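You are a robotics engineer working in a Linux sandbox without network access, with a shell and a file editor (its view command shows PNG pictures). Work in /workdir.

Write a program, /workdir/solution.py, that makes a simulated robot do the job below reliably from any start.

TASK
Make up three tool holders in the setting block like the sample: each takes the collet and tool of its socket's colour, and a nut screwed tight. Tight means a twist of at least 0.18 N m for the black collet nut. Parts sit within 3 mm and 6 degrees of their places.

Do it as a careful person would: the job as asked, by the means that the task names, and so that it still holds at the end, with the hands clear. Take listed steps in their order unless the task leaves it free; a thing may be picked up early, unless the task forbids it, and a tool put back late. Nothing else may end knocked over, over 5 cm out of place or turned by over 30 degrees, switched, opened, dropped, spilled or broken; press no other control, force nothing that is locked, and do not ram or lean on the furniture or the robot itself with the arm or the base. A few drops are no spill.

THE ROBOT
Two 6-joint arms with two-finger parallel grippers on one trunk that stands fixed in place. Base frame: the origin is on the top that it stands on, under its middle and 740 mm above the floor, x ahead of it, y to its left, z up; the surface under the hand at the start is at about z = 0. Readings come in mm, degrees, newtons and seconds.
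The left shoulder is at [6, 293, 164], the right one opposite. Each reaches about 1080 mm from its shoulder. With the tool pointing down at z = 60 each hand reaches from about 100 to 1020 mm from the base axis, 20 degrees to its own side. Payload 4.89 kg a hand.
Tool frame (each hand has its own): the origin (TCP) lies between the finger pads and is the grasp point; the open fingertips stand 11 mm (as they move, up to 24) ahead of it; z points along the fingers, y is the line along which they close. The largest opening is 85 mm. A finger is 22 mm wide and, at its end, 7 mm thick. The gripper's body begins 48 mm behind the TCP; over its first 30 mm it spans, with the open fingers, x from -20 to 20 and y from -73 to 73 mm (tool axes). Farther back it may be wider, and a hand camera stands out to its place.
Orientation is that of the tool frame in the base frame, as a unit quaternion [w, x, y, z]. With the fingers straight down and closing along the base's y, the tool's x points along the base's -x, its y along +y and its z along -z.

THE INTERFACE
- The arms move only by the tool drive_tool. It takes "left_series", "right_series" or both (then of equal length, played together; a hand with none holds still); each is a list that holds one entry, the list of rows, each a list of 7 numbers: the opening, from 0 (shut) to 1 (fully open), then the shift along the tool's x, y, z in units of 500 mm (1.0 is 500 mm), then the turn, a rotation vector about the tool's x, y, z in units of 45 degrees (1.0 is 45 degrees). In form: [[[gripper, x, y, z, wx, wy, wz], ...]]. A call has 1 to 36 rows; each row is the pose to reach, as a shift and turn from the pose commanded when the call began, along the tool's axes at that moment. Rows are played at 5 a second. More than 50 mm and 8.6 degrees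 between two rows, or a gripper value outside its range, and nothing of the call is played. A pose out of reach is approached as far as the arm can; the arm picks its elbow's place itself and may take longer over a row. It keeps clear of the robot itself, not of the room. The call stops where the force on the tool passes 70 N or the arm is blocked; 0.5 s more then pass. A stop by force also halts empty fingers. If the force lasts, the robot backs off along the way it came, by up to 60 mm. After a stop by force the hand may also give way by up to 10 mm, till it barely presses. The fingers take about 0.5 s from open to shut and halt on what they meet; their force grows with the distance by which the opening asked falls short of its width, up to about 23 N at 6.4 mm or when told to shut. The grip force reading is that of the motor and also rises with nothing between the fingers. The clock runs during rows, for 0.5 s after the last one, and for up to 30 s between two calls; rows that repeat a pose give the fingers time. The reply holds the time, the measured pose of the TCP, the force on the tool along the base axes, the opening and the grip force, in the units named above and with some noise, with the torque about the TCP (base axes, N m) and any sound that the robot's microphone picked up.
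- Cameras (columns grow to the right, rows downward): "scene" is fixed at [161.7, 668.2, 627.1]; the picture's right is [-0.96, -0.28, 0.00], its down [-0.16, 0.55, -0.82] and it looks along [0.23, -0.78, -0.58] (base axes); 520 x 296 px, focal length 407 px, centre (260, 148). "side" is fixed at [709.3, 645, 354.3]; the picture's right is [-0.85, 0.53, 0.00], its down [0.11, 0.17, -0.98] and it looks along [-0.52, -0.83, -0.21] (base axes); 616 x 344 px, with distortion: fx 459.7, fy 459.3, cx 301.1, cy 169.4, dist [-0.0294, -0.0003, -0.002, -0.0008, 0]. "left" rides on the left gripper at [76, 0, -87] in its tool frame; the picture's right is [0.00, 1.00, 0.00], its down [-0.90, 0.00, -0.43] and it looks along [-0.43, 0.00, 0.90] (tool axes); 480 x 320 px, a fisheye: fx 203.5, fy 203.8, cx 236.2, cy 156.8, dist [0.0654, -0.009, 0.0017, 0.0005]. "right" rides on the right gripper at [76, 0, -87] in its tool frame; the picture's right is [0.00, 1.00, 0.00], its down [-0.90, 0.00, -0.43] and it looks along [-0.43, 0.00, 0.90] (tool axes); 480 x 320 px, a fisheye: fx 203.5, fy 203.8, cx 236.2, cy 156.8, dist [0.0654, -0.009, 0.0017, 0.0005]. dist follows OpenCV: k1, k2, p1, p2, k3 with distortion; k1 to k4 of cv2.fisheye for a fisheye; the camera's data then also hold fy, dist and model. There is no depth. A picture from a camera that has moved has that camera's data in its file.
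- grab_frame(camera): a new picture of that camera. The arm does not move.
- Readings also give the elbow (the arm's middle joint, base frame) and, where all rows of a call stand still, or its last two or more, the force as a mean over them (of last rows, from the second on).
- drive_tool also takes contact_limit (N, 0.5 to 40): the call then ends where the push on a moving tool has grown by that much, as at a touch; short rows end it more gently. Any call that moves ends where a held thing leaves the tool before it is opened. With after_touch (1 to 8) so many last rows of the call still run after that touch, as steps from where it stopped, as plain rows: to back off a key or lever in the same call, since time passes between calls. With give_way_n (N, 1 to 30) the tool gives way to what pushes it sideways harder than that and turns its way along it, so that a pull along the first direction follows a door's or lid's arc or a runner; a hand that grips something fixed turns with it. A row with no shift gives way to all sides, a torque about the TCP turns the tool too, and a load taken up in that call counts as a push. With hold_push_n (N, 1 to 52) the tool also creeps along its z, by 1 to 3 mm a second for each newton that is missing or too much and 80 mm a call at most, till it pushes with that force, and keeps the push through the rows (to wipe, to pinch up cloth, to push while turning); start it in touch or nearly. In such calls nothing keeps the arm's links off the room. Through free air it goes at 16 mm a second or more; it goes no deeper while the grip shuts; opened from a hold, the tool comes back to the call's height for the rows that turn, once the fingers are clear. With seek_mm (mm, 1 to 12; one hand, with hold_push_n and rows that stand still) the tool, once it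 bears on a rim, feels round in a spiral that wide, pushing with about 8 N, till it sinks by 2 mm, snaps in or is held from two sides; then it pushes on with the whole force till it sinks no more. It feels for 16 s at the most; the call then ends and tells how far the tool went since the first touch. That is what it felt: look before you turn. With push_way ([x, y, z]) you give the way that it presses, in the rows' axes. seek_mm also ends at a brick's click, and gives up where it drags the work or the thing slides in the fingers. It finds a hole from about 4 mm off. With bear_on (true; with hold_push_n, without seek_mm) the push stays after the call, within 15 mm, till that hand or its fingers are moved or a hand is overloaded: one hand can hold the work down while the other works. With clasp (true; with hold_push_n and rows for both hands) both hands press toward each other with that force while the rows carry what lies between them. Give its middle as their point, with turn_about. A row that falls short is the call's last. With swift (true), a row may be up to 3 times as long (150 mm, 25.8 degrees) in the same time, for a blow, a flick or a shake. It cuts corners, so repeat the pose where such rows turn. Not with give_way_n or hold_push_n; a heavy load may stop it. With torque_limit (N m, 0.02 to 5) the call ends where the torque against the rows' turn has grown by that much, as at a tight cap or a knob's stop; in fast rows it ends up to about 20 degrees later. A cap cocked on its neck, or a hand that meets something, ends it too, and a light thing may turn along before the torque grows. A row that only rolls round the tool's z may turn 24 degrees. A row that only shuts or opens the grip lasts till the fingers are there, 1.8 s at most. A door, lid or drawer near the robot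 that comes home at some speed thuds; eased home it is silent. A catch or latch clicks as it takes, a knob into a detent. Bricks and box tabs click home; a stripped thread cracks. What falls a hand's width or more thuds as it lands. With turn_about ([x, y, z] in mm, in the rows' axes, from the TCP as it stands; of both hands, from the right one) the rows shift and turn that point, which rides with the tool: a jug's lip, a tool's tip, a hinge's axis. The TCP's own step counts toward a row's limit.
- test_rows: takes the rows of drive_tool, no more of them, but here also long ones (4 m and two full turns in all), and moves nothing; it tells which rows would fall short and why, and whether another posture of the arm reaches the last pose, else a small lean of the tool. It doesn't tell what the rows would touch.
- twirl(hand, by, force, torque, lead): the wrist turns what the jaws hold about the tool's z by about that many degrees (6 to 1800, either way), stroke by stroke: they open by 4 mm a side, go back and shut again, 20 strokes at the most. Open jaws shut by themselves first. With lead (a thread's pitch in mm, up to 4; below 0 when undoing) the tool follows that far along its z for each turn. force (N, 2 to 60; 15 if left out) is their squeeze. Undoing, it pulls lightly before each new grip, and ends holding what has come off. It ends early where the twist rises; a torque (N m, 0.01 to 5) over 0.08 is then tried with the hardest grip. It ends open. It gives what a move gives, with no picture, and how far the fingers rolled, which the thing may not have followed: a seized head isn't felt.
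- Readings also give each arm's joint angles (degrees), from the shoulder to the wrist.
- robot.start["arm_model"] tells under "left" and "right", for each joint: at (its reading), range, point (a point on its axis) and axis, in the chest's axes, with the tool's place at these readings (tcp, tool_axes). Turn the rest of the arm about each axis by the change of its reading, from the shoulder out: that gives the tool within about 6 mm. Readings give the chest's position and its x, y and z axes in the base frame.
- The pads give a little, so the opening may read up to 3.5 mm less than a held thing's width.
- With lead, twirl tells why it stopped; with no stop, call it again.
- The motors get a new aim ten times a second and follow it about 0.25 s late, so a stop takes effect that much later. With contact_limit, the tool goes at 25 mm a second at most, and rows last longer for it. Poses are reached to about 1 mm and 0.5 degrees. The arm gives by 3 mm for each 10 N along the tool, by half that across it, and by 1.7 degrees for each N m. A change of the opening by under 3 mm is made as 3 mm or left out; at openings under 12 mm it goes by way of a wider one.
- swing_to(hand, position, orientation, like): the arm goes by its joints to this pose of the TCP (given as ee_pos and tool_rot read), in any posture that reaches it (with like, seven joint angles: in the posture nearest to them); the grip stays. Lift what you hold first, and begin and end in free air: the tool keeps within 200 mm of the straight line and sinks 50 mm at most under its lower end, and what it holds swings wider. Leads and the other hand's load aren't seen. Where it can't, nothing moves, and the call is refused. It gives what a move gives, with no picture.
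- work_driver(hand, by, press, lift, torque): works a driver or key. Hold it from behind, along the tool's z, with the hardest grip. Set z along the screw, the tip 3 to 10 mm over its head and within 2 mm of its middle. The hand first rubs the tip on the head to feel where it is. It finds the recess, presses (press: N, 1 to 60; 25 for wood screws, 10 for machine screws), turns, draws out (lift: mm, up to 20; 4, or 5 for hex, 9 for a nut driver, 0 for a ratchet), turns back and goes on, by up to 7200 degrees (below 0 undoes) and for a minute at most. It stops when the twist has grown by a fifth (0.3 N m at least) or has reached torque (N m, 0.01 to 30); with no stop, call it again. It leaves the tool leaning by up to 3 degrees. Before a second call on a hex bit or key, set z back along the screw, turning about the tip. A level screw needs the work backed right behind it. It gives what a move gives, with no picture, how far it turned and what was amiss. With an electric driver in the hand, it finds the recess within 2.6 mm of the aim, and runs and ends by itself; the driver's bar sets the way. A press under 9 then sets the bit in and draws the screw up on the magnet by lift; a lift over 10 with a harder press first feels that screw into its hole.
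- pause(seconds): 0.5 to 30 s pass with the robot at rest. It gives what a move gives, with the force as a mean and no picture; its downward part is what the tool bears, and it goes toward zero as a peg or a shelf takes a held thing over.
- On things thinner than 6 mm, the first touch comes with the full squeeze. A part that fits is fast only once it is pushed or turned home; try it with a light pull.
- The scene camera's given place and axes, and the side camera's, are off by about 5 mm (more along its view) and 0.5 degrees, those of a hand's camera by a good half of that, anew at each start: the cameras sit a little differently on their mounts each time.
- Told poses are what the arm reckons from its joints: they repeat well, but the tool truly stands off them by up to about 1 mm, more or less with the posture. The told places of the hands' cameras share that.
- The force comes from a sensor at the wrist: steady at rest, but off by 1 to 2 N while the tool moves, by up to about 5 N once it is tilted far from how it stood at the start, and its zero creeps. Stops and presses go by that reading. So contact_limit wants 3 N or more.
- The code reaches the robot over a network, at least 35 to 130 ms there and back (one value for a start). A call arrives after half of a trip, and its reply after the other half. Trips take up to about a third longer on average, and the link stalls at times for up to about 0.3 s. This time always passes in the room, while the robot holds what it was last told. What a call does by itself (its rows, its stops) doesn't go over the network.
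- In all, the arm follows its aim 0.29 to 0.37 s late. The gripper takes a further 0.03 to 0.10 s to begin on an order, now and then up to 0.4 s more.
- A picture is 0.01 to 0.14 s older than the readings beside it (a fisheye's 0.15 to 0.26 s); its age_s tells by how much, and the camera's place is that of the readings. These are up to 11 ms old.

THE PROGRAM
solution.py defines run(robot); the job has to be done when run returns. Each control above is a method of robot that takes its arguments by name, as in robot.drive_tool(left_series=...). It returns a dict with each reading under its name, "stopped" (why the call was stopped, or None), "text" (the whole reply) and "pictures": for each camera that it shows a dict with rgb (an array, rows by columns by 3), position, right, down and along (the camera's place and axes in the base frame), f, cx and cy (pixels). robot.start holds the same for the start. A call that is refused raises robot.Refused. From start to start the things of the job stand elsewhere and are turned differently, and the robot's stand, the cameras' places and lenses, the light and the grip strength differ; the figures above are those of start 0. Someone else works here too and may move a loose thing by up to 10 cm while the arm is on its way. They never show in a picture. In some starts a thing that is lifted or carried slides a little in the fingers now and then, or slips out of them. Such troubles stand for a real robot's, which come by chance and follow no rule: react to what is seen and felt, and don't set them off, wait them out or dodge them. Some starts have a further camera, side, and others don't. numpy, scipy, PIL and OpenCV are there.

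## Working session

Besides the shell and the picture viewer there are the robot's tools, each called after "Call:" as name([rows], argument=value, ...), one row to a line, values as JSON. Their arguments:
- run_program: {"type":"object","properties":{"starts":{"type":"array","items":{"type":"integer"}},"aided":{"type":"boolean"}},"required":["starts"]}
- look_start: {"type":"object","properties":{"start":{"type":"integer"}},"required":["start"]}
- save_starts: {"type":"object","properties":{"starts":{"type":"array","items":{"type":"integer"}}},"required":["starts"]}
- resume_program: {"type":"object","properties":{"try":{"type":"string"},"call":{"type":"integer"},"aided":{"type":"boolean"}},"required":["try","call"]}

Start 0 reads:
clock: 0.0
left_ee_pos: [557.9, 60.6, 307.7]
left_tool_rot: [0.0, 0.0, 1.0, 0.0]
left_wrist_force: [0.0, 0.0, 0.0]
left_moment: [0.0, 0.0, 0.0]
left_grip_width: 85.2
left_grip_force: 0.0
left_joint angles: [23.2, 14.7, 0.0, 79.0, 93.7, 90.0, 23.2]
left_elbow: [155.8, 371.1, 574.9]
right_ee_pos: [446.4, -474.6, 360.3]
right_tool_rot: [0.0, 0.001, 1.0, 0.0]
right_wrist_force: [0.0, 0.0, 0.0]
right_moment: [0.0, 0.0, 0.0]
right_grip_width: 85.2
right_grip_force: 0.1
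right_joint angles: [-28.1, -17.0, 0.0, 102.3, 85.3, 90.0, -28.0]
right_elbow: [-46.0, -354.9, 569.9]
chest position: [0.0, -0.0, 164.0]
chest axes: [[1.0, -0.0002, 0.0], [0.0002, 1.0, 0.0], [0.0, 0.0, 1.0]]
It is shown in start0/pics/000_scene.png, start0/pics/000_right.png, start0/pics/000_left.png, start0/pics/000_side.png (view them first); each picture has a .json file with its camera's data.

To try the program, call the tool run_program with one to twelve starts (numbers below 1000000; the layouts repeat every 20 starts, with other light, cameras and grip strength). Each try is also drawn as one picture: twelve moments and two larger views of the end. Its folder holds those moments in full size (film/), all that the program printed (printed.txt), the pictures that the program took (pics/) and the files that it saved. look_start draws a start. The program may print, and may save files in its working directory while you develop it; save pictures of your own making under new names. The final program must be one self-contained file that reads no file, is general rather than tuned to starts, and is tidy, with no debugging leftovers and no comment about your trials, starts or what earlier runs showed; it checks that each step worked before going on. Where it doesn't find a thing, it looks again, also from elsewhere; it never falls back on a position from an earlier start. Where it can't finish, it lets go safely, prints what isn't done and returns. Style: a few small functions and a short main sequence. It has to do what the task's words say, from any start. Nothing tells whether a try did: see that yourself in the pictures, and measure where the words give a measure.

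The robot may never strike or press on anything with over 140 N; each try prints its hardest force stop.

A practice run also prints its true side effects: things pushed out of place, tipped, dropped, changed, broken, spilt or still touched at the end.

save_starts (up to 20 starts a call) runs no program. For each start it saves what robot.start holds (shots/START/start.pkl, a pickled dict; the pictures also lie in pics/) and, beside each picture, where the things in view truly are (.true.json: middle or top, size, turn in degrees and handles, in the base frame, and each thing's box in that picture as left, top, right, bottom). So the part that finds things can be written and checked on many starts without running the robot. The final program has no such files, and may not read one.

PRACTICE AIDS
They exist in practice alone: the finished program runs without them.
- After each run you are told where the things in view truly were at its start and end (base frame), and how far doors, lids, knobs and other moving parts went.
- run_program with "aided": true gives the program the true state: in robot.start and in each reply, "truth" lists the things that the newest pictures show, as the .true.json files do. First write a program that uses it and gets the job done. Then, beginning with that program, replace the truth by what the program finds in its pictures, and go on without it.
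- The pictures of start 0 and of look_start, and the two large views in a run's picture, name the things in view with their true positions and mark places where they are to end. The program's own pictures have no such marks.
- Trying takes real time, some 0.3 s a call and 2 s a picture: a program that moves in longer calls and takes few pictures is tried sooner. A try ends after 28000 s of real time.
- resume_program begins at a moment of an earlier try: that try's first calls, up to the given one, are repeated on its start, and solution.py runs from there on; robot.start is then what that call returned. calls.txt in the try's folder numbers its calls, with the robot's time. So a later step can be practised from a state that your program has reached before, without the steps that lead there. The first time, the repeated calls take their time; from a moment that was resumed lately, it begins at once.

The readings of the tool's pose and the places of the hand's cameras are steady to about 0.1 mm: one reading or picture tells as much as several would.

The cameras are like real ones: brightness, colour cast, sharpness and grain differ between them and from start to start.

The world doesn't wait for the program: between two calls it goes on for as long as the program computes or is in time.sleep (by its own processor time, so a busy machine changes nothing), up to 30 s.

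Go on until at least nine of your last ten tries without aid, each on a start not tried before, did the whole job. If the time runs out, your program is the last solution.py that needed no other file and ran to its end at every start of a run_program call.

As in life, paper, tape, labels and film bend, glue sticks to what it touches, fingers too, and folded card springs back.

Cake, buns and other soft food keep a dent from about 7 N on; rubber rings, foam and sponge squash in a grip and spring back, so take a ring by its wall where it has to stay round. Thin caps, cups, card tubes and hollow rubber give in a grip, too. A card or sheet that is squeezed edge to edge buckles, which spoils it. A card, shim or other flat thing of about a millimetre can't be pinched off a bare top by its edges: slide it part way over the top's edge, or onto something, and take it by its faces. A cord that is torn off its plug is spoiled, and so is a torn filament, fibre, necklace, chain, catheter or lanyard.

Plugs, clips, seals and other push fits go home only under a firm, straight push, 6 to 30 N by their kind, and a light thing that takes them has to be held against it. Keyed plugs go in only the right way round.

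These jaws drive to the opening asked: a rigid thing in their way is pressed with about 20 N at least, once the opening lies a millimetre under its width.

```bash
cd /workdir; ls -laR . | head -60; for f in start0/pics/*.json; do echo $f; cat $f; echo; done; nproc; free -g; python3 -c "import numpy, scipy, cv2, PIL; print(numpy.__version__, scipy.__version__, cv2.__version__, PIL.__version__)"; pip list 2>/dev/null
```

```text
.:
total 16
drwxr-xr-x  4 agent agent 4096 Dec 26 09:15 .
drwxr-xr-x 22 root  root  4096 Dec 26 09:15 ..
drwxr-xr-x  2 agent agent 4096 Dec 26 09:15 pics
drwxr-xr-x  3 agent agent 4096 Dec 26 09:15 start0

./pics:
total 8
drwxr-xr-x 2 agent agent 4096 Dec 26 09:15 .
drwxr-xr-x 4 agent agent 4096 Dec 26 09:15 ..

./start0:
total 12
drwxr-xr-x 3 agent agent 4096 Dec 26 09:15 .
drwxr-xr-x 4 agent agent 4096 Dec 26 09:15 ..
drwxr-xr-x 2 agent agent 4096 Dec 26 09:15 pics

./start0/pics:
total 1016
drwxr-xr-x 2 agent agent   4096 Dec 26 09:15 .
drwxr-xr-x 3 agent agent   4096 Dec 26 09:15 ..
-rw-r--r-- 1 agent agent    265 Jan  1  1970 000_left.json
-rw-r--r-- 1 agent agent 252656 Jan  1  1970 000_left.png
-rw-r--r-- 1 agent agent    265 Jan  1  1970 000_right.json
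-rw-r--r-- 1 agent agent 220703 Jan  1  1970 000_right.png
-rw-r--r-- 1 agent agent    196 Jan  1  1970 000_scene.json
-rw-r--r-- 1 agent agent 253061 Jan  1  1970 000_scene.png
-rw-r--r-- 1 agent agent    273 Jan  1  1970 000_side.json
-rw-r--r-- 1 agent agent 283054 Jan  1  1970 000_side.png
start0/pics/000_left.json
{"position": [481.1, 61.5, 395.1], "right": [0.0002, 1.0, -0.0003], "down": [0.9026, -0.0, 0.4306], "along": [0.4306, -0.0004, -0.9026], "f": 203.5, "cx": 236.2, "cy": 156.8, "fy": 203.8, "dist": [0.0654, -0.009, 0.0017, 0.0005], "model": "fisheye", "age_s": 0.174}
start0/pics/000_right.json
{"position": [369.8, -473.2, 446.4], "right": [0.0015, 1.0, -0.0], "down": [0.9024, -0.0014, 0.431], "along": [0.431, -0.0007, -0.9024], "f": 203.5, "cx": 236.2, "cy": 156.8, "fy": 203.8, "dist": [0.0654, -0.009, 0.0017, 0.0005], "model": "fisheye", "age_s": 0.173}
start0/pics/000_scene.json
{"position": [161.7, 668.2, 627.1], "right": [-0.9602, -0.2792, 0.0], "down": [-0.1609, 0.5534, -0.8172], "along": [0.2282, -0.7847, -0.5763], "f": 406.6, "cx": 260.0, "cy": 148.0, "age_s": 0.118}
start0/pics/000_side.json
{"position": [709.3, 645.0, 354.3], "right": [-0.8492, 0.5281, 0.0], "down": [0.1088, 0.175, -0.9785], "along": [-0.5167, -0.831, -0.2061], "f": 459.7, "cx": 301.1, "cy": 169.4, "fy": 459.3, "dist": [-0.0294, -0.0003, -0.002, -0.0008, 0], "model": "radial", "age_s": 0.119}
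2
               total        used        free      shared  buff/cache   available
Mem:               3           0           3           0           0           3
Swap:              0           0           0
2.3.5 1.16.1 4.12.0 12.3.0
```

View /workdir/start0/pics/000_scene.png

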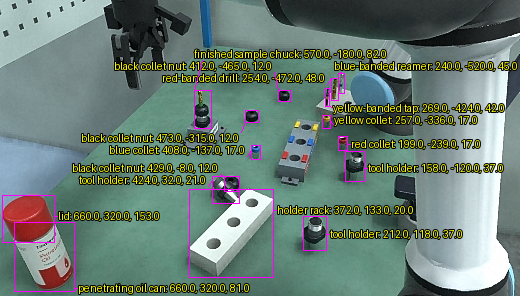

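View /workdir/start0/pics/000_right.png

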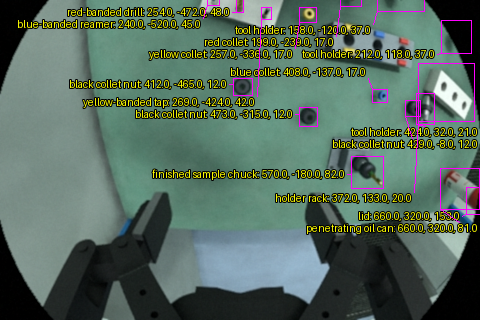

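View /workdir/start0/pics/000_left.png

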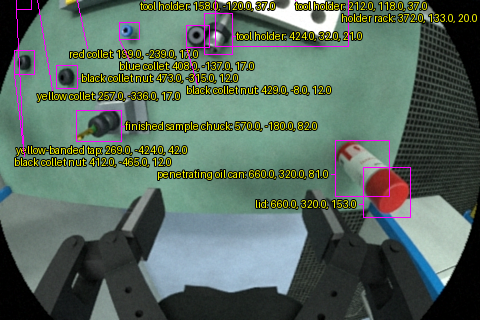

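View /workdir/start0/pics/000_side.png

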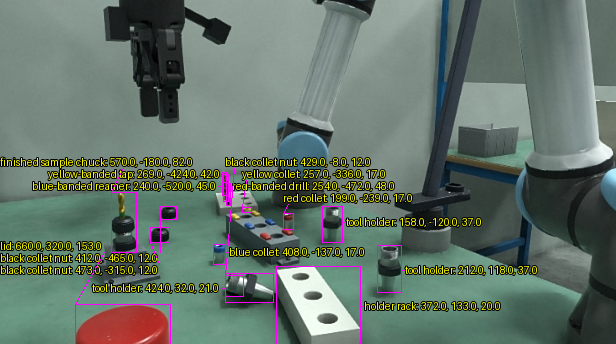

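Call:
save_starts(starts=[0,1,2,3,4,5,6,7,8,9,10,11,12,13,14,15,16,17,18,19])

```text
shots/0: start.pkl, pics/000_scene.true.json, pics/000_right.true.json, pics/000_left.true.json, pics/000_side.true.json
shots/1: start.pkl, pics/000_scene.true.json, pics/000_right.true.json, pics/000_left.true.json, pics/000_side.true.json
shots/2: start.pkl, pics/000_scene.true.json, pics/000_right.true.json, pics/000_left.true.json, pics/000_side.true.json
shots/3: start.pkl, pics/000_scene.true.json, pics/000_right.true.json, pics/000_left.true.json, pics/000_side.true.json
shots/4: start.pkl, pics/000_scene.true.json, pics/000_right.true.json, pics/000_left.true.json, pics/000_side.true.json
shots/5: start.pkl, pics/000_scene.true.json, pics/000_right.true.json, pics/000_left.true.json, pics/000_side.true.json
shots/6: start.pkl, pics/000_scene.true.json, pics/000_right.true.json, pics/000_left.true.json, pics/000_side.true.json
shots/7: start.pkl, pics/000_scene.true.json, pics/000_right.true.json, pics/000_left.true.json, pics/000_side.true.json
shots/8: start.pkl, pics/000_scene.true.json, pics/000_right.true.json, pics/000_left.true.json, pics/000_side.true.json
shots/9: start.pkl, pics/000_scene.true.json, pics/000_right.true.json, pics/000_left.true.json, pics/000_side.true.json
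shots/10: start.pkl, pics/000_scene.true.json, pics/000_right.true.json, pics/000_left.true.json, pics/000_side.true.json
shots/11: start.pkl, pics/000_scene.true.json, pics/000_right.true.json, pics/000_left.true.json, pics/000_side.true.json
shots/12: start.pkl, pics/000_scene.true.json, pics/000_right.true.json, pics/000_left.true.json, pics/000_side.true.json
shots/13: start.pkl, pics/000_scene.true.json, pics/000_right.true.json, pics/000_left.true.json, pics/000_side.true.json
shots/14: start.pkl, pics/000_scene.true.json, pics/000_right.true.json, pics/000_left.true.json, pics/000_side.true.json
shots/15: start.pkl, pics/000_scene.true.json, pics/000_right.true.json, pics/000_left.true.json, pics/000_side.true.json
shots/16: start.pkl, pics/000_scene.true.json, pics/000_right.true.json, pics/000_left.true.json, pics/000_side.true.json
shots/17: start.pkl, pics/000_scene.true.json, pics/000_right.true.json, pics/000_left.true.json, pics/000_side.true.json
shots/18: start.pkl, pics/000_scene.true.json, pics/000_right.true.json, pics/000_left.true.json, pics/000_side.true.json
shots/19: start.pkl, pics/000_scene.true.json, pics/000_right.true.json, pics/000_left.true.json, pics/000_side.true.json
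```

```bash
cd /workdir; ls -R shots/0; python3 - <<'E'
import json,pickle
for c in ['scene','side','left','right']:
    print(c)
    d=json.load(open(f'shots/0/pics/000_{c}.true.json'))
    if isinstance(d,dict):
        for k,v in d.items():
            if isinstance(v,list):
                for x in v: print('  ',x)
            else: print(k,v)
    else:
        for x in d: print('  ',x)
s=pickle.load(open('shots/0/start.pkl','rb'))
for k,v in s.items():
    if k=='pictures':
        for c,p in v.items(): print(c,{a:(b if a!='rgb' else b.shape) for a,b in p.items()})
    else: print(k,':',v)
E
```

```text
shots/0:
pics
start.pkl

shots/0/pics:
000_left.json
000_left.png
000_left.true.json
000_right.json
000_right.png
000_right.true.json
000_scene.json
000_scene.png
000_scene.true.json
000_side.json
000_side.png
000_side.true.json
scene
time_s 0.0
   {'name': 'tool holder', 'centre': [158.0, -120.0, 37.0], 'size': [44.0, 36.0, 74.0], 'yaw': -144.0, 'tilt': 0, 'foot_top_z': [0.0, 74.0], 'box': [345, 151, 364, 181]}
   {'name': 'red collet', 'centre': [199.0, -239.0, 17.0], 'size': [22.0, 22.0, 33.0], 'yaw': -118.0, 'tilt': 0, 'foot_top_z': [0.0, 33.0], 'box': [338, 136, 347, 150]}
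   {'name': 'red-banded drill', 'centre': [254.0, -472.0, 48.0], 'size': [12.0, 12.0, 88.0], 'yaw': -107.0, 'tilt': 0, 'foot_top_z': [4.0, 92.0], 'box': [331, 78, 338, 100]}
   {'name': 'tool holder', 'centre': [212.0, 118.0, 37.0], 'size': [44.0, 36.0, 74.0], 'yaw': 57.0, 'tilt': 0, 'foot_top_z': [0.0, 74.0], 'box': [303, 216, 326, 250]}
   {'name': 'blue collet', 'centre': [408.0, -137.0, 17.0], 'size': [22.0, 22.0, 33.0], 'yaw': 36.0, 'tilt': 0, 'foot_top_z': [0.0, 33.0], 'box': [251, 145, 260, 159]}
   {'name': 'blue-banded reamer', 'centre': [240.0, -520.0, 45.0], 'size': [10.0, 10.0, 82.0], 'yaw': -107.0, 'tilt': 0, 'foot_top_z': [4.0, 86.0], 'box': [338, 73, 344, 93]}
   {'name': 'tool holder', 'centre': [424.0, 32.0, 21.0], 'size': [44.0, 36.0, 74.0], 'yaw': 42.0, 'tilt': 67, 'foot_top_z': [-19.0, 62.0], 'box': [212, 176, 239, 203]}
   {'name': 'yellow collet', 'centre': [257.0, -336.0, 17.0], 'size': [22.0, 22.0, 33.0], 'yaw': 100.0, 'tilt': 0, 'foot_top_z': [0.0, 33.0], 'box': [322, 115, 330, 128]}
   {'name': 'yellow-banded tap', 'centre': [269.0, -424.0, 42.0], 'size': [8.0, 8.0, 76.0], 'yaw': -107.0, 'tilt': 0, 'foot_top_z': [4.0, 80.0], 'box': [325, 88, 329, 106]}
   {'name': 'black collet nut', 'centre': [412.0, -465.0, 12.0], 'size': [38.0, 38.0, 23.0], 'yaw': -139.0, 'tilt': 0, 'foot_top_z': [0.0, 23.0], 'box': [278, 90, 290, 101]}
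   {'name': 'black collet nut', 'centre': [473.0, -315.0, 12.0], 'size': [38.0, 38.0, 23.0], 'yaw': 98.0, 'tilt': 0, 'foot_top_z': [0.0, 23.0], 'box': [245, 110, 258, 122]}
   {'name': 'black collet nut', 'centre': [429.0, -8.0, 12.0], 'size': [38.0, 38.0, 23.0], 'yaw': -95.0, 'tilt': 0, 'foot_top_z': [0.0, 23.0], 'box': [224, 176, 239, 191]}
   {'name': 'lid', 'centre': [660.0, 320.0, 153.0], 'size': [66.0, 66.0, 46.0], 'yaw': -90.0, 'tilt': 0, 'foot_top_z': [130.0, 176.0], 'box': [2, 195, 54, 242]}
   {'name': 'finished sample chuck', 'centre': [570.0, -180.0, 82.0], 'size': [44.0, 38.0, 135.0], 'yaw': -90.0, 'tilt': 0, 'foot_top_z': [14.0, 149.0], 'box': [194, 90, 211, 128]}
   {'name': 'holder rack', 'centre': [372.0, 133.0, 20.0], 'size': [200.0, 64.0, 40.0], 'yaw': -106.0, 'tilt': 0, 'foot_top_z': [0.0, 40.0], 'box': [189, 189, 273, 277]}
   {'name': 'penetrating oil can', 'centre': [660.0, 320.0, 81.0], 'size': [66.0, 66.0, 162.0], 'yaw': -90.0, 'tilt': 0, 'foot_top_z': [0.0, 162.0], 'box': [14, 222, 74, 291]}
side
time_s 0.0
   {'name': 'tool holder', 'centre': [158.0, -120.0, 37.0], 'size': [44.0, 36.0, 74.0], 'yaw': -144.0, 'tilt': 0, 'foot_top_z': [0.0, 74.0], 'box': [322, 206, 342, 242]}
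   {'name': 'red collet', 'centre': [199.0, -239.0, 17.0], 'size': [22.0, 22.0, 33.0], 'yaw': -118.0, 'tilt': 0, 'foot_top_z': [0.0, 33.0], 'box': [283, 213, 293, 229]}
   {'name': 'red-banded drill', 'centre': [254.0, -472.0, 48.0], 'size': [12.0, 12.0, 88.0], 'yaw': -107.0, 'tilt': 0, 'foot_top_z': [4.0, 92.0], 'box': [223, 174, 228, 201]}
   {'name': 'tool holder', 'centre': [212.0, 118.0, 37.0], 'size': [44.0, 36.0, 74.0], 'yaw': 57.0, 'tilt': 0, 'foot_top_z': [0.0, 74.0], 'box': [377, 245, 401, 292]}
   {'name': 'blue collet', 'centre': [408.0, -137.0, 17.0], 'size': [22.0, 22.0, 33.0], 'yaw': 36.0, 'tilt': 0, 'foot_top_z': [0.0, 33.0], 'box': [213, 244, 225, 264]}
   {'name': 'blue-banded reamer', 'centre': [240.0, -520.0, 45.0], 'size': [10.0, 10.0, 82.0], 'yaw': -107.0, 'tilt': 0, 'foot_top_z': [4.0, 86.0], 'box': [222, 172, 226, 195]}
   {'name': 'tool holder', 'centre': [424.0, 32.0, 21.0], 'size': [44.0, 36.0, 74.0], 'yaw': 42.0, 'tilt': 67, 'foot_top_z': [-19.0, 62.0], 'box': [225, 273, 273, 302]}
   {'name': 'yellow collet', 'centre': [257.0, -336.0, 17.0], 'size': [22.0, 22.0, 33.0], 'yaw': 100.0, 'tilt': 0, 'foot_top_z': [0.0, 33.0], 'box': [242, 207, 251, 212]}
   {'name': 'yellow-banded tap', 'centre': [269.0, -424.0, 42.0], 'size': [8.0, 8.0, 76.0], 'yaw': -107.0, 'tilt': 0, 'foot_top_z': [4.0, 80.0], 'box': [226, 183, 230, 205]}
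   {'name': 'black collet nut', 'centre': [412.0, -465.0, 12.0], 'size': [38.0, 38.0, 23.0], 'yaw': -139.0, 'tilt': 0, 'foot_top_z': [0.0, 23.0], 'box': [160, 206, 176, 219]}
   {'name': 'black collet nut', 'centre': [473.0, -315.0, 12.0], 'size': [38.0, 38.0, 23.0], 'yaw': 98.0, 'tilt': 0, 'foot_top_z': [0.0, 23.0], 'box': [150, 227, 169, 242]}
   {'name': 'black collet nut', 'centre': [429.0, -8.0, 12.0], 'size': [38.0, 38.0, 23.0], 'yaw': -95.0, 'tilt': 0, 'foot_top_z': [0.0, 23.0], 'box': [225, 275, 243, 296]}
   {'name': 'lid', 'centre': [660.0, 320.0, 153.0], 'size': [66.0, 66.0, 46.0], 'yaw': -90.0, 'tilt': 0, 'foot_top_z': [130.0, 176.0], 'box': [75, 304, 170, 350]}
   {'name': 'finished sample chuck', 'centre': [570.0, -180.0, 82.0], 'size': [44.0, 38.0, 135.0], 'yaw': -90.0, 'tilt': 0, 'foot_top_z': [14.0, 149.0], 'box': [111, 192, 136, 252]}
   {'name': 'holder rack', 'centre': [372.0, 133.0, 20.0], 'size': [200.0, 64.0, 40.0], 'yaw': -106.0, 'tilt': 0, 'foot_top_z': [0.0, 40.0], 'box': [276, 266, 360, 350]}
   {'name': 'penetrating oil can', 'centre': [660.0, 320.0, 81.0], 'size': [66.0, 66.0, 162.0], 'yaw': -90.0, 'tilt': 0, 'foot_top_z': [0.0, 162.0]}
left
time_s 0.0
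   {'name': 'tool holder', 'centre': [158.0, -120.0, 37.0], 'size': [44.0, 36.0, 74.0], 'yaw': -144.0, 'tilt': 0, 'foot_top_z': [0.0, 74.0], 'box': [140, -82, 148, -78]}
   {'name': 'red collet', 'centre': [199.0, -239.0, 17.0], 'size': [22.0, 22.0, 33.0], 'yaw': -118.0, 'tilt': 0, 'foot_top_z': [0.0, 33.0], 'box': [69, -69, 105, -38]}
   {'name': 'red-banded drill', 'centre': [254.0, -472.0, 48.0], 'size': [12.0, 12.0, 88.0], 'yaw': -107.0, 'tilt': 0, 'foot_top_z': [4.0, 92.0]}
   {'name': 'tool holder', 'centre': [212.0, 118.0, 37.0], 'size': [44.0, 36.0, 74.0], 'yaw': 57.0, 'tilt': 0, 'foot_top_z': [0.0, 74.0], 'box': [257, -91, 291, -64]}
   {'name': 'blue collet', 'centre': [408.0, -137.0, 17.0], 'size': [22.0, 22.0, 33.0], 'yaw': 36.0, 'tilt': 0, 'foot_top_z': [0.0, 33.0], 'box': [119, 22, 139, 39]}
   {'name': 'blue-banded reamer', 'centre': [240.0, -520.0, 45.0], 'size': [10.0, 10.0, 82.0], 'yaw': -107.0, 'tilt': 0, 'foot_top_z': [4.0, 86.0]}
   {'name': 'tool holder', 'centre': [424.0, 32.0, 21.0], 'size': [44.0, 36.0, 74.0], 'yaw': 42.0, 'tilt': 67, 'foot_top_z': [-19.0, 62.0], 'box': [204, 13, 232, 54]}
   {'name': 'yellow collet', 'centre': [257.0, -336.0, 17.0], 'size': [22.0, 22.0, 33.0], 'yaw': 100.0, 'tilt': 0, 'foot_top_z': [0.0, 33.0], 'box': [37, -31, 67, -1]}
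   {'name': 'yellow-banded tap', 'centre': [269.0, -424.0, 42.0], 'size': [8.0, 8.0, 76.0], 'yaw': -107.0, 'tilt': 0, 'foot_top_z': [4.0, 80.0], 'box': [16, -7, 31, 9]}
   {'name': 'black collet nut', 'centre': [412.0, -465.0, 12.0], 'size': [38.0, 38.0, 23.0], 'yaw': -139.0, 'tilt': 0, 'foot_top_z': [0.0, 23.0], 'box': [14, 50, 34, 74]}
   {'name': 'black collet nut', 'centre': [473.0, -315.0, 12.0], 'size': [38.0, 38.0, 23.0], 'yaw': 98.0, 'tilt': 0, 'foot_top_z': [0.0, 23.0], 'box': [56, 65, 77, 88]}
   {'name': 'black collet nut', 'centre': [429.0, -8.0, 12.0], 'size': [38.0, 38.0, 23.0], 'yaw': -95.0, 'tilt': 0, 'foot_top_z': [0.0, 23.0], 'box': [186, 25, 209, 47]}
   {'name': 'lid', 'centre': [660.0, 320.0, 153.0], 'size': [66.0, 66.0, 46.0], 'yaw': -90.0, 'tilt': 0, 'foot_top_z': [130.0, 176.0], 'box': [363, 167, 410, 217]}
   {'name': 'finished sample chuck', 'centre': [570.0, -180.0, 82.0], 'size': [44.0, 38.0, 135.0], 'yaw': -90.0, 'tilt': 0, 'foot_top_z': [14.0, 149.0], 'box': [76, 110, 121, 141]}
   {'name': 'holder rack', 'centre': [372.0, 133.0, 20.0], 'size': [200.0, 64.0, 40.0], 'yaw': -106.0, 'tilt': 0, 'foot_top_z': [0.0, 40.0], 'box': [215, -33, 348, 46]}
   {'name': 'penetrating oil can', 'centre': [660.0, 320.0, 81.0], 'size': [66.0, 66.0, 162.0], 'yaw': -90.0, 'tilt': 0, 'foot_top_z': [0.0, 162.0], 'box': [335, 140, 389, 196]}
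right
time_s 0.0
   {'name': 'tool holder', 'centre': [158.0, -120.0, 37.0], 'size': [44.0, 36.0, 74.0], 'yaw': -144.0, 'tilt': 0, 'foot_top_z': [0.0, 74.0], 'box': [377, -32, 424, 11]}
   {'name': 'red collet', 'centre': [199.0, -239.0, 17.0], 'size': [22.0, 22.0, 33.0], 'yaw': -118.0, 'tilt': 0, 'foot_top_z': [0.0, 33.0], 'box': [340, -13, 361, 6]}
   {'name': 'red-banded drill', 'centre': [254.0, -472.0, 48.0], 'size': [12.0, 12.0, 88.0], 'yaw': -107.0, 'tilt': 0, 'foot_top_z': [4.0, 92.0], 'box': [236, -5, 243, 12]}
   {'name': 'tool holder', 'centre': [212.0, 118.0, 37.0], 'size': [44.0, 36.0, 74.0], 'yaw': 57.0, 'tilt': 0, 'foot_top_z': [0.0, 74.0], 'box': [441, 20, 471, 53]}
   {'name': 'blue collet', 'centre': [408.0, -137.0, 17.0], 'size': [22.0, 22.0, 33.0], 'yaw': 36.0, 'tilt': 0, 'foot_top_z': [0.0, 33.0], 'box': [372, 89, 387, 102]}
   {'name': 'blue-banded reamer', 'centre': [240.0, -520.0, 45.0], 'size': [10.0, 10.0, 82.0], 'yaw': -107.0, 'tilt': 0, 'foot_top_z': [4.0, 86.0], 'box': [207, -12, 219, 5]}
   {'name': 'tool holder', 'centre': [424.0, 32.0, 21.0], 'size': [44.0, 36.0, 74.0], 'yaw': 42.0, 'tilt': 67, 'foot_top_z': [-19.0, 62.0], 'box': [416, 93, 434, 124]}
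   {'name': 'yellow collet', 'centre': [257.0, -336.0, 17.0], 'size': [22.0, 22.0, 33.0], 'yaw': 100.0, 'tilt': 0, 'foot_top_z': [0.0, 33.0], 'box': [299, 7, 316, 22]}
   {'name': 'yellow-banded tap', 'centre': [269.0, -424.0, 42.0], 'size': [8.0, 8.0, 76.0], 'yaw': -107.0, 'tilt': 0, 'foot_top_z': [4.0, 80.0], 'box': [261, 7, 271, 19]}
   {'name': 'black collet nut', 'centre': [412.0, -465.0, 12.0], 'size': [38.0, 38.0, 23.0], 'yaw': -139.0, 'tilt': 0, 'foot_top_z': [0.0, 23.0], 'box': [233, 78, 252, 95]}
   {'name': 'black collet nut', 'centre': [473.0, -315.0, 12.0], 'size': [38.0, 38.0, 23.0], 'yaw': 98.0, 'tilt': 0, 'foot_top_z': [0.0, 23.0], 'box': [299, 107, 317, 126]}
   {'name': 'black collet nut', 'centre': [429.0, -8.0, 12.0], 'size': [38.0, 38.0, 23.0], 'yaw': -95.0, 'tilt': 0, 'foot_top_z': [0.0, 23.0], 'box': [405, 100, 420, 116]}
   {'name': 'lid', 'centre': [660.0, 320.0, 153.0], 'size': [66.0, 66.0, 46.0], 'yaw': -90.0, 'tilt': 0, 'foot_top_z': [130.0, 176.0], 'box': [466, 187, 483, 214]}
   {'name': 'finished sample chuck', 'centre': [570.0, -180.0, 82.0], 'size': [44.0, 38.0, 135.0], 'yaw': -90.0, 'tilt': 0, 'foot_top_z': [14.0, 149.0], 'box': [351, 156, 383, 188]}
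   {'name': 'holder rack', 'centre': [372.0, 133.0, 20.0], 'size': [200.0, 64.0, 40.0], 'yaw': -106.0, 'tilt': 0, 'foot_top_z': [0.0, 40.0], 'box': [418, 63, 474, 121]}
   {'name': 'penetrating oil can', 'centre': [660.0, 320.0, 81.0], 'size': [66.0, 66.0, 162.0], 'yaw': -90.0, 'tilt': 0, 'foot_top_z': [0.0, 162.0], 'box': [440, 168, 479, 209]}
stopped : None
text : clock: 0.0
left_ee_pos: [557.9, 60.6, 307.7]
left_tool_rot: [0.0, 0.0, 1.0, 0.0]
left_wrist_force: [0.0, 0.0, 0.0]
left_moment: [0.0, 0.0, 0.0]
left_grip_width: 85.2
left_grip_force: 0.0
left_joint angles: [23.2, 14.7, 0.0, 79.0, 93.7, 90.0, 23.2]
left_elbow: [155.8, 371.1, 574.9]
right_ee_pos: [446.4, -474.6, 360.3]
right_tool_rot: [0.0, 0.001, 1.0, 0.0]
right_wrist_force: [0.0, 0.0, 0.0]
right_moment: [0.0, 0.0, 0.0]
right_grip_width: 85.2
right_grip_force: 0.1
right_joint angles: [-28.1, -17.0, 0.0, 102.3, 85.3, 90.0, -28.0]
right_elbow: [-46.0, -354.9, 569.9]
chest position: [0.0, -0.0, 164.0]
chest axes: [[1.0, -0.0002, 0.0], [0.0002, 1.0, 0.0], [0.0, 0.0, 1.0]]
clock : 0.0
left_ee_pos : [557.9, 60.6, 307.7]
left_tool_rot : [0.0, 0.0, 1.0, 0.0]
left_wrist_force : [0.0, 0.0, 0.0]
left_moment : [0.0, 0.0, 0.0]
left_grip_width : 85.2
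left_grip_force : 0.0
left_joint angles : [23.2, 14.7, 0.0, 79.0, 93.7, 90.0, 23.2]
left_elbow : [155.8, 371.1, 574.9]
right_ee_pos : [446.4, -474.6, 360.3]
right_tool_rot : [0.0, 0.001, 1.0, 0.0]
right_wrist_force : [0.0, 0.0, 0.0]
right_moment : [0.0, 0.0, 0.0]
right_grip_width : 85.2
right_grip_force : 0.1
right_joint angles : [-28.1, -17.0, 0.0, 102.3, 85.3, 90.0, -28.0]
right_elbow : [-46.0, -354.9, 569.9]
chest position : [0.0, -0.0, 164.0]
chest axes : [[1.0, -0.0002, 0.0], [0.0002, 1.0, 0.0], [0.0, 0.0, 1.0]]
scene {'position': array([161.7, 668.2, 627.1]), 'right': array([-0.9602, -0.2792,  0.    ]), 'down': array([-0.1609,  0.5534, -0.8172]), 'along': array([ 0.2282, -0.7847, -0.5763]), 'f': 406.6, 'cx': 260.0, 'cy': 148.0, 'age_s': 0.118, 'rgb': (296, 520, 3)}
right {'position': array([ 369.8, -473.2,  446.4]), 'right': array([ 0.0015,  1.    , -0.    ]), 'down': array([ 0.9024, -0.0014,  0.431 ]), 'along': array([ 4.310e-01, -7.000e-04, -9.024e-01]), 'f': 203.5, 'cx': 236.2, 'cy': 156.8, 'fy': 203.8, 'dist': array([ 0.0654, -0.009 ,  0.0017,  0.0005]), 'model': 'fisheye', 'age_s': 0.173, 'rgb': (320, 480, 3)}
left {'position': array([481.1,  61.5, 395.1]), 'right': array([ 2.e-04,  1.e+00, -3.e-04]), 'down': array([ 0.9026, -0.    ,  0.4306]), 'along': array([ 4.306e-01, -4.000e-04, -9.026e-01]), 'f': 203.5, 'cx': 236.2, 'cy': 156.8, 'fy': 203.8, 'dist': array([ 0.0654, -0.009 ,  0.0017,  0.0005]), 'model': 'fisheye', 'age_s': 0.174, 'rgb': (320, 480, 3)}
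side {'position': array([709.3, 645. , 354.3]), 'right': array([-0.8492,  0.5281,  0.    ]), 'down': array([ 0.1088,  0.175 , -0.9785]), 'along': array([-0.5167, -0.831 , -0.2061]), 'f': 459.7, 'cx': 301.1, 'cy': 169.4, 'fy': 459.3, 'dist': array([-0.0294, -0.0003, -0.002 , -0.0008,  0.    ]), 'model': 'radial', 'age_s': 0.119, 'rgb': (344, 616, 3)}
arm_model : {'left': {'at': [23.2, 14.71, 0.0, 78.99, 93.68, 89.99, 23.21], 'range': [[-170.0, 170.0], [-95.0, 112.0], [0.0, 0.0], [2.0, 164.0], [-66.0, 273.0], [-170.0, 170.0], [-175.0, 175.0]], 'point': [[60.0, 420.0, 0.0], [5.6, 293.2, 0.0], [5.6, 293.2, 0.0], [156.4, 371.1, 411.1], [516.0, 216.9, 385.8], [465.9, 100.2, 385.8], [557.8, 60.8, 285.8]], 'axis': [[0.0, 0.0, -1.0], [0.394, 0.9191, 0.0], [0.0, 0.0, 0.0], [0.394, 0.9191, 0.0], [-0.394, -0.9191, 0.0], [0.9191, -0.394, -0.0003], [0.0004, 0.0, 1.0]], 'slides': [False, False, False, False, False, False, False], 'tcp': [557.7, 60.8, 143.7], 'tool_axes': [[-1.0, -0.0002, 0.0004], [-0.0002, 1.0, 0.0], [-0.0004, 0.0, -1.0]]}, 'right': {'at': [-28.09, -16.99, 0.0, 102.34, 85.34, 89.98, -28.04], 'range': [[-170.0, 170.0], [-95.0, 112.0], [0.0, 0.0], [2.0, 164.0], [-66.0, 273.0], [-170.0, 170.0], [-175.0, 175.0]], 'point': [[60.0, -420.0, 0.0], [125.0, -298.3, 0.0], [125.0, -298.3, 0.0], [-46.3, -355.4, 406.5], [298.4, -539.3, 438.3], [358.2, -427.3, 438.3], [446.4, -474.3, 338.2]], 'axis': [[0.0, 0.0, 1.0], [0.4709, 0.8822, 0.0], [0.0, 0.0, 0.0], [0.4709, 0.8822, 0.0], [-0.4709, -0.8822, 0.0], [-0.8822, 0.4709, 0.0002], [0.0, 0.0003, -1.0]], 'slides': [False, False, False, False, False, False, False], 'tcp': [446.4, -474.3, 196.2], 'tool_axes': [[-1.0, 0.0009, 0.0], [0.0009, 1.0, 0.0003], [0.0, 0.0003, -1.0]]}}
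```

```bash
cd /workdir; mkdir -p v; python3 - <<'E'
import cv2,numpy as np,os
for c in ['scene','side','left','right']:
    im=cv2.imread(f'shots/0/pics/000_{c}.png')
    cv2.imwrite(f'v/s0_{c}.png',cv2.resize(im,None,fx=3,fy=3,interpolation=cv2.INTER_CUBIC))
for k in range(0,20,10):
    ims=[cv2.imread(f'shots/{i}/pics/000_scene.png') for i in range(k,k+10)]
    print([i.shape for i in ims])
    ims=[cv2.resize(i,(520,296)) for i in ims]+[np.zeros((296,520,3),np.uint8)]*2
    cv2.imwrite(f'v/scenes{k}.png',np.vstack([np.hstack(ims[j:j+3]) for j in range(0,12,3)]))
E
```

```text
[(296, 520, 3), (296, 520, 3), (296, 520, 3), (296, 520, 3), (296, 520, 3), (296, 520, 3), (296, 520, 3), (296, 520, 3), (296, 520, 3), (296, 520, 3)]
[(296, 520, 3), (296, 520, 3), (296, 520, 3), (296, 520, 3), (296, 520, 3), (296, 520, 3), (296, 520, 3), (296, 520, 3), (296, 520, 3), (296, 520, 3)]
```

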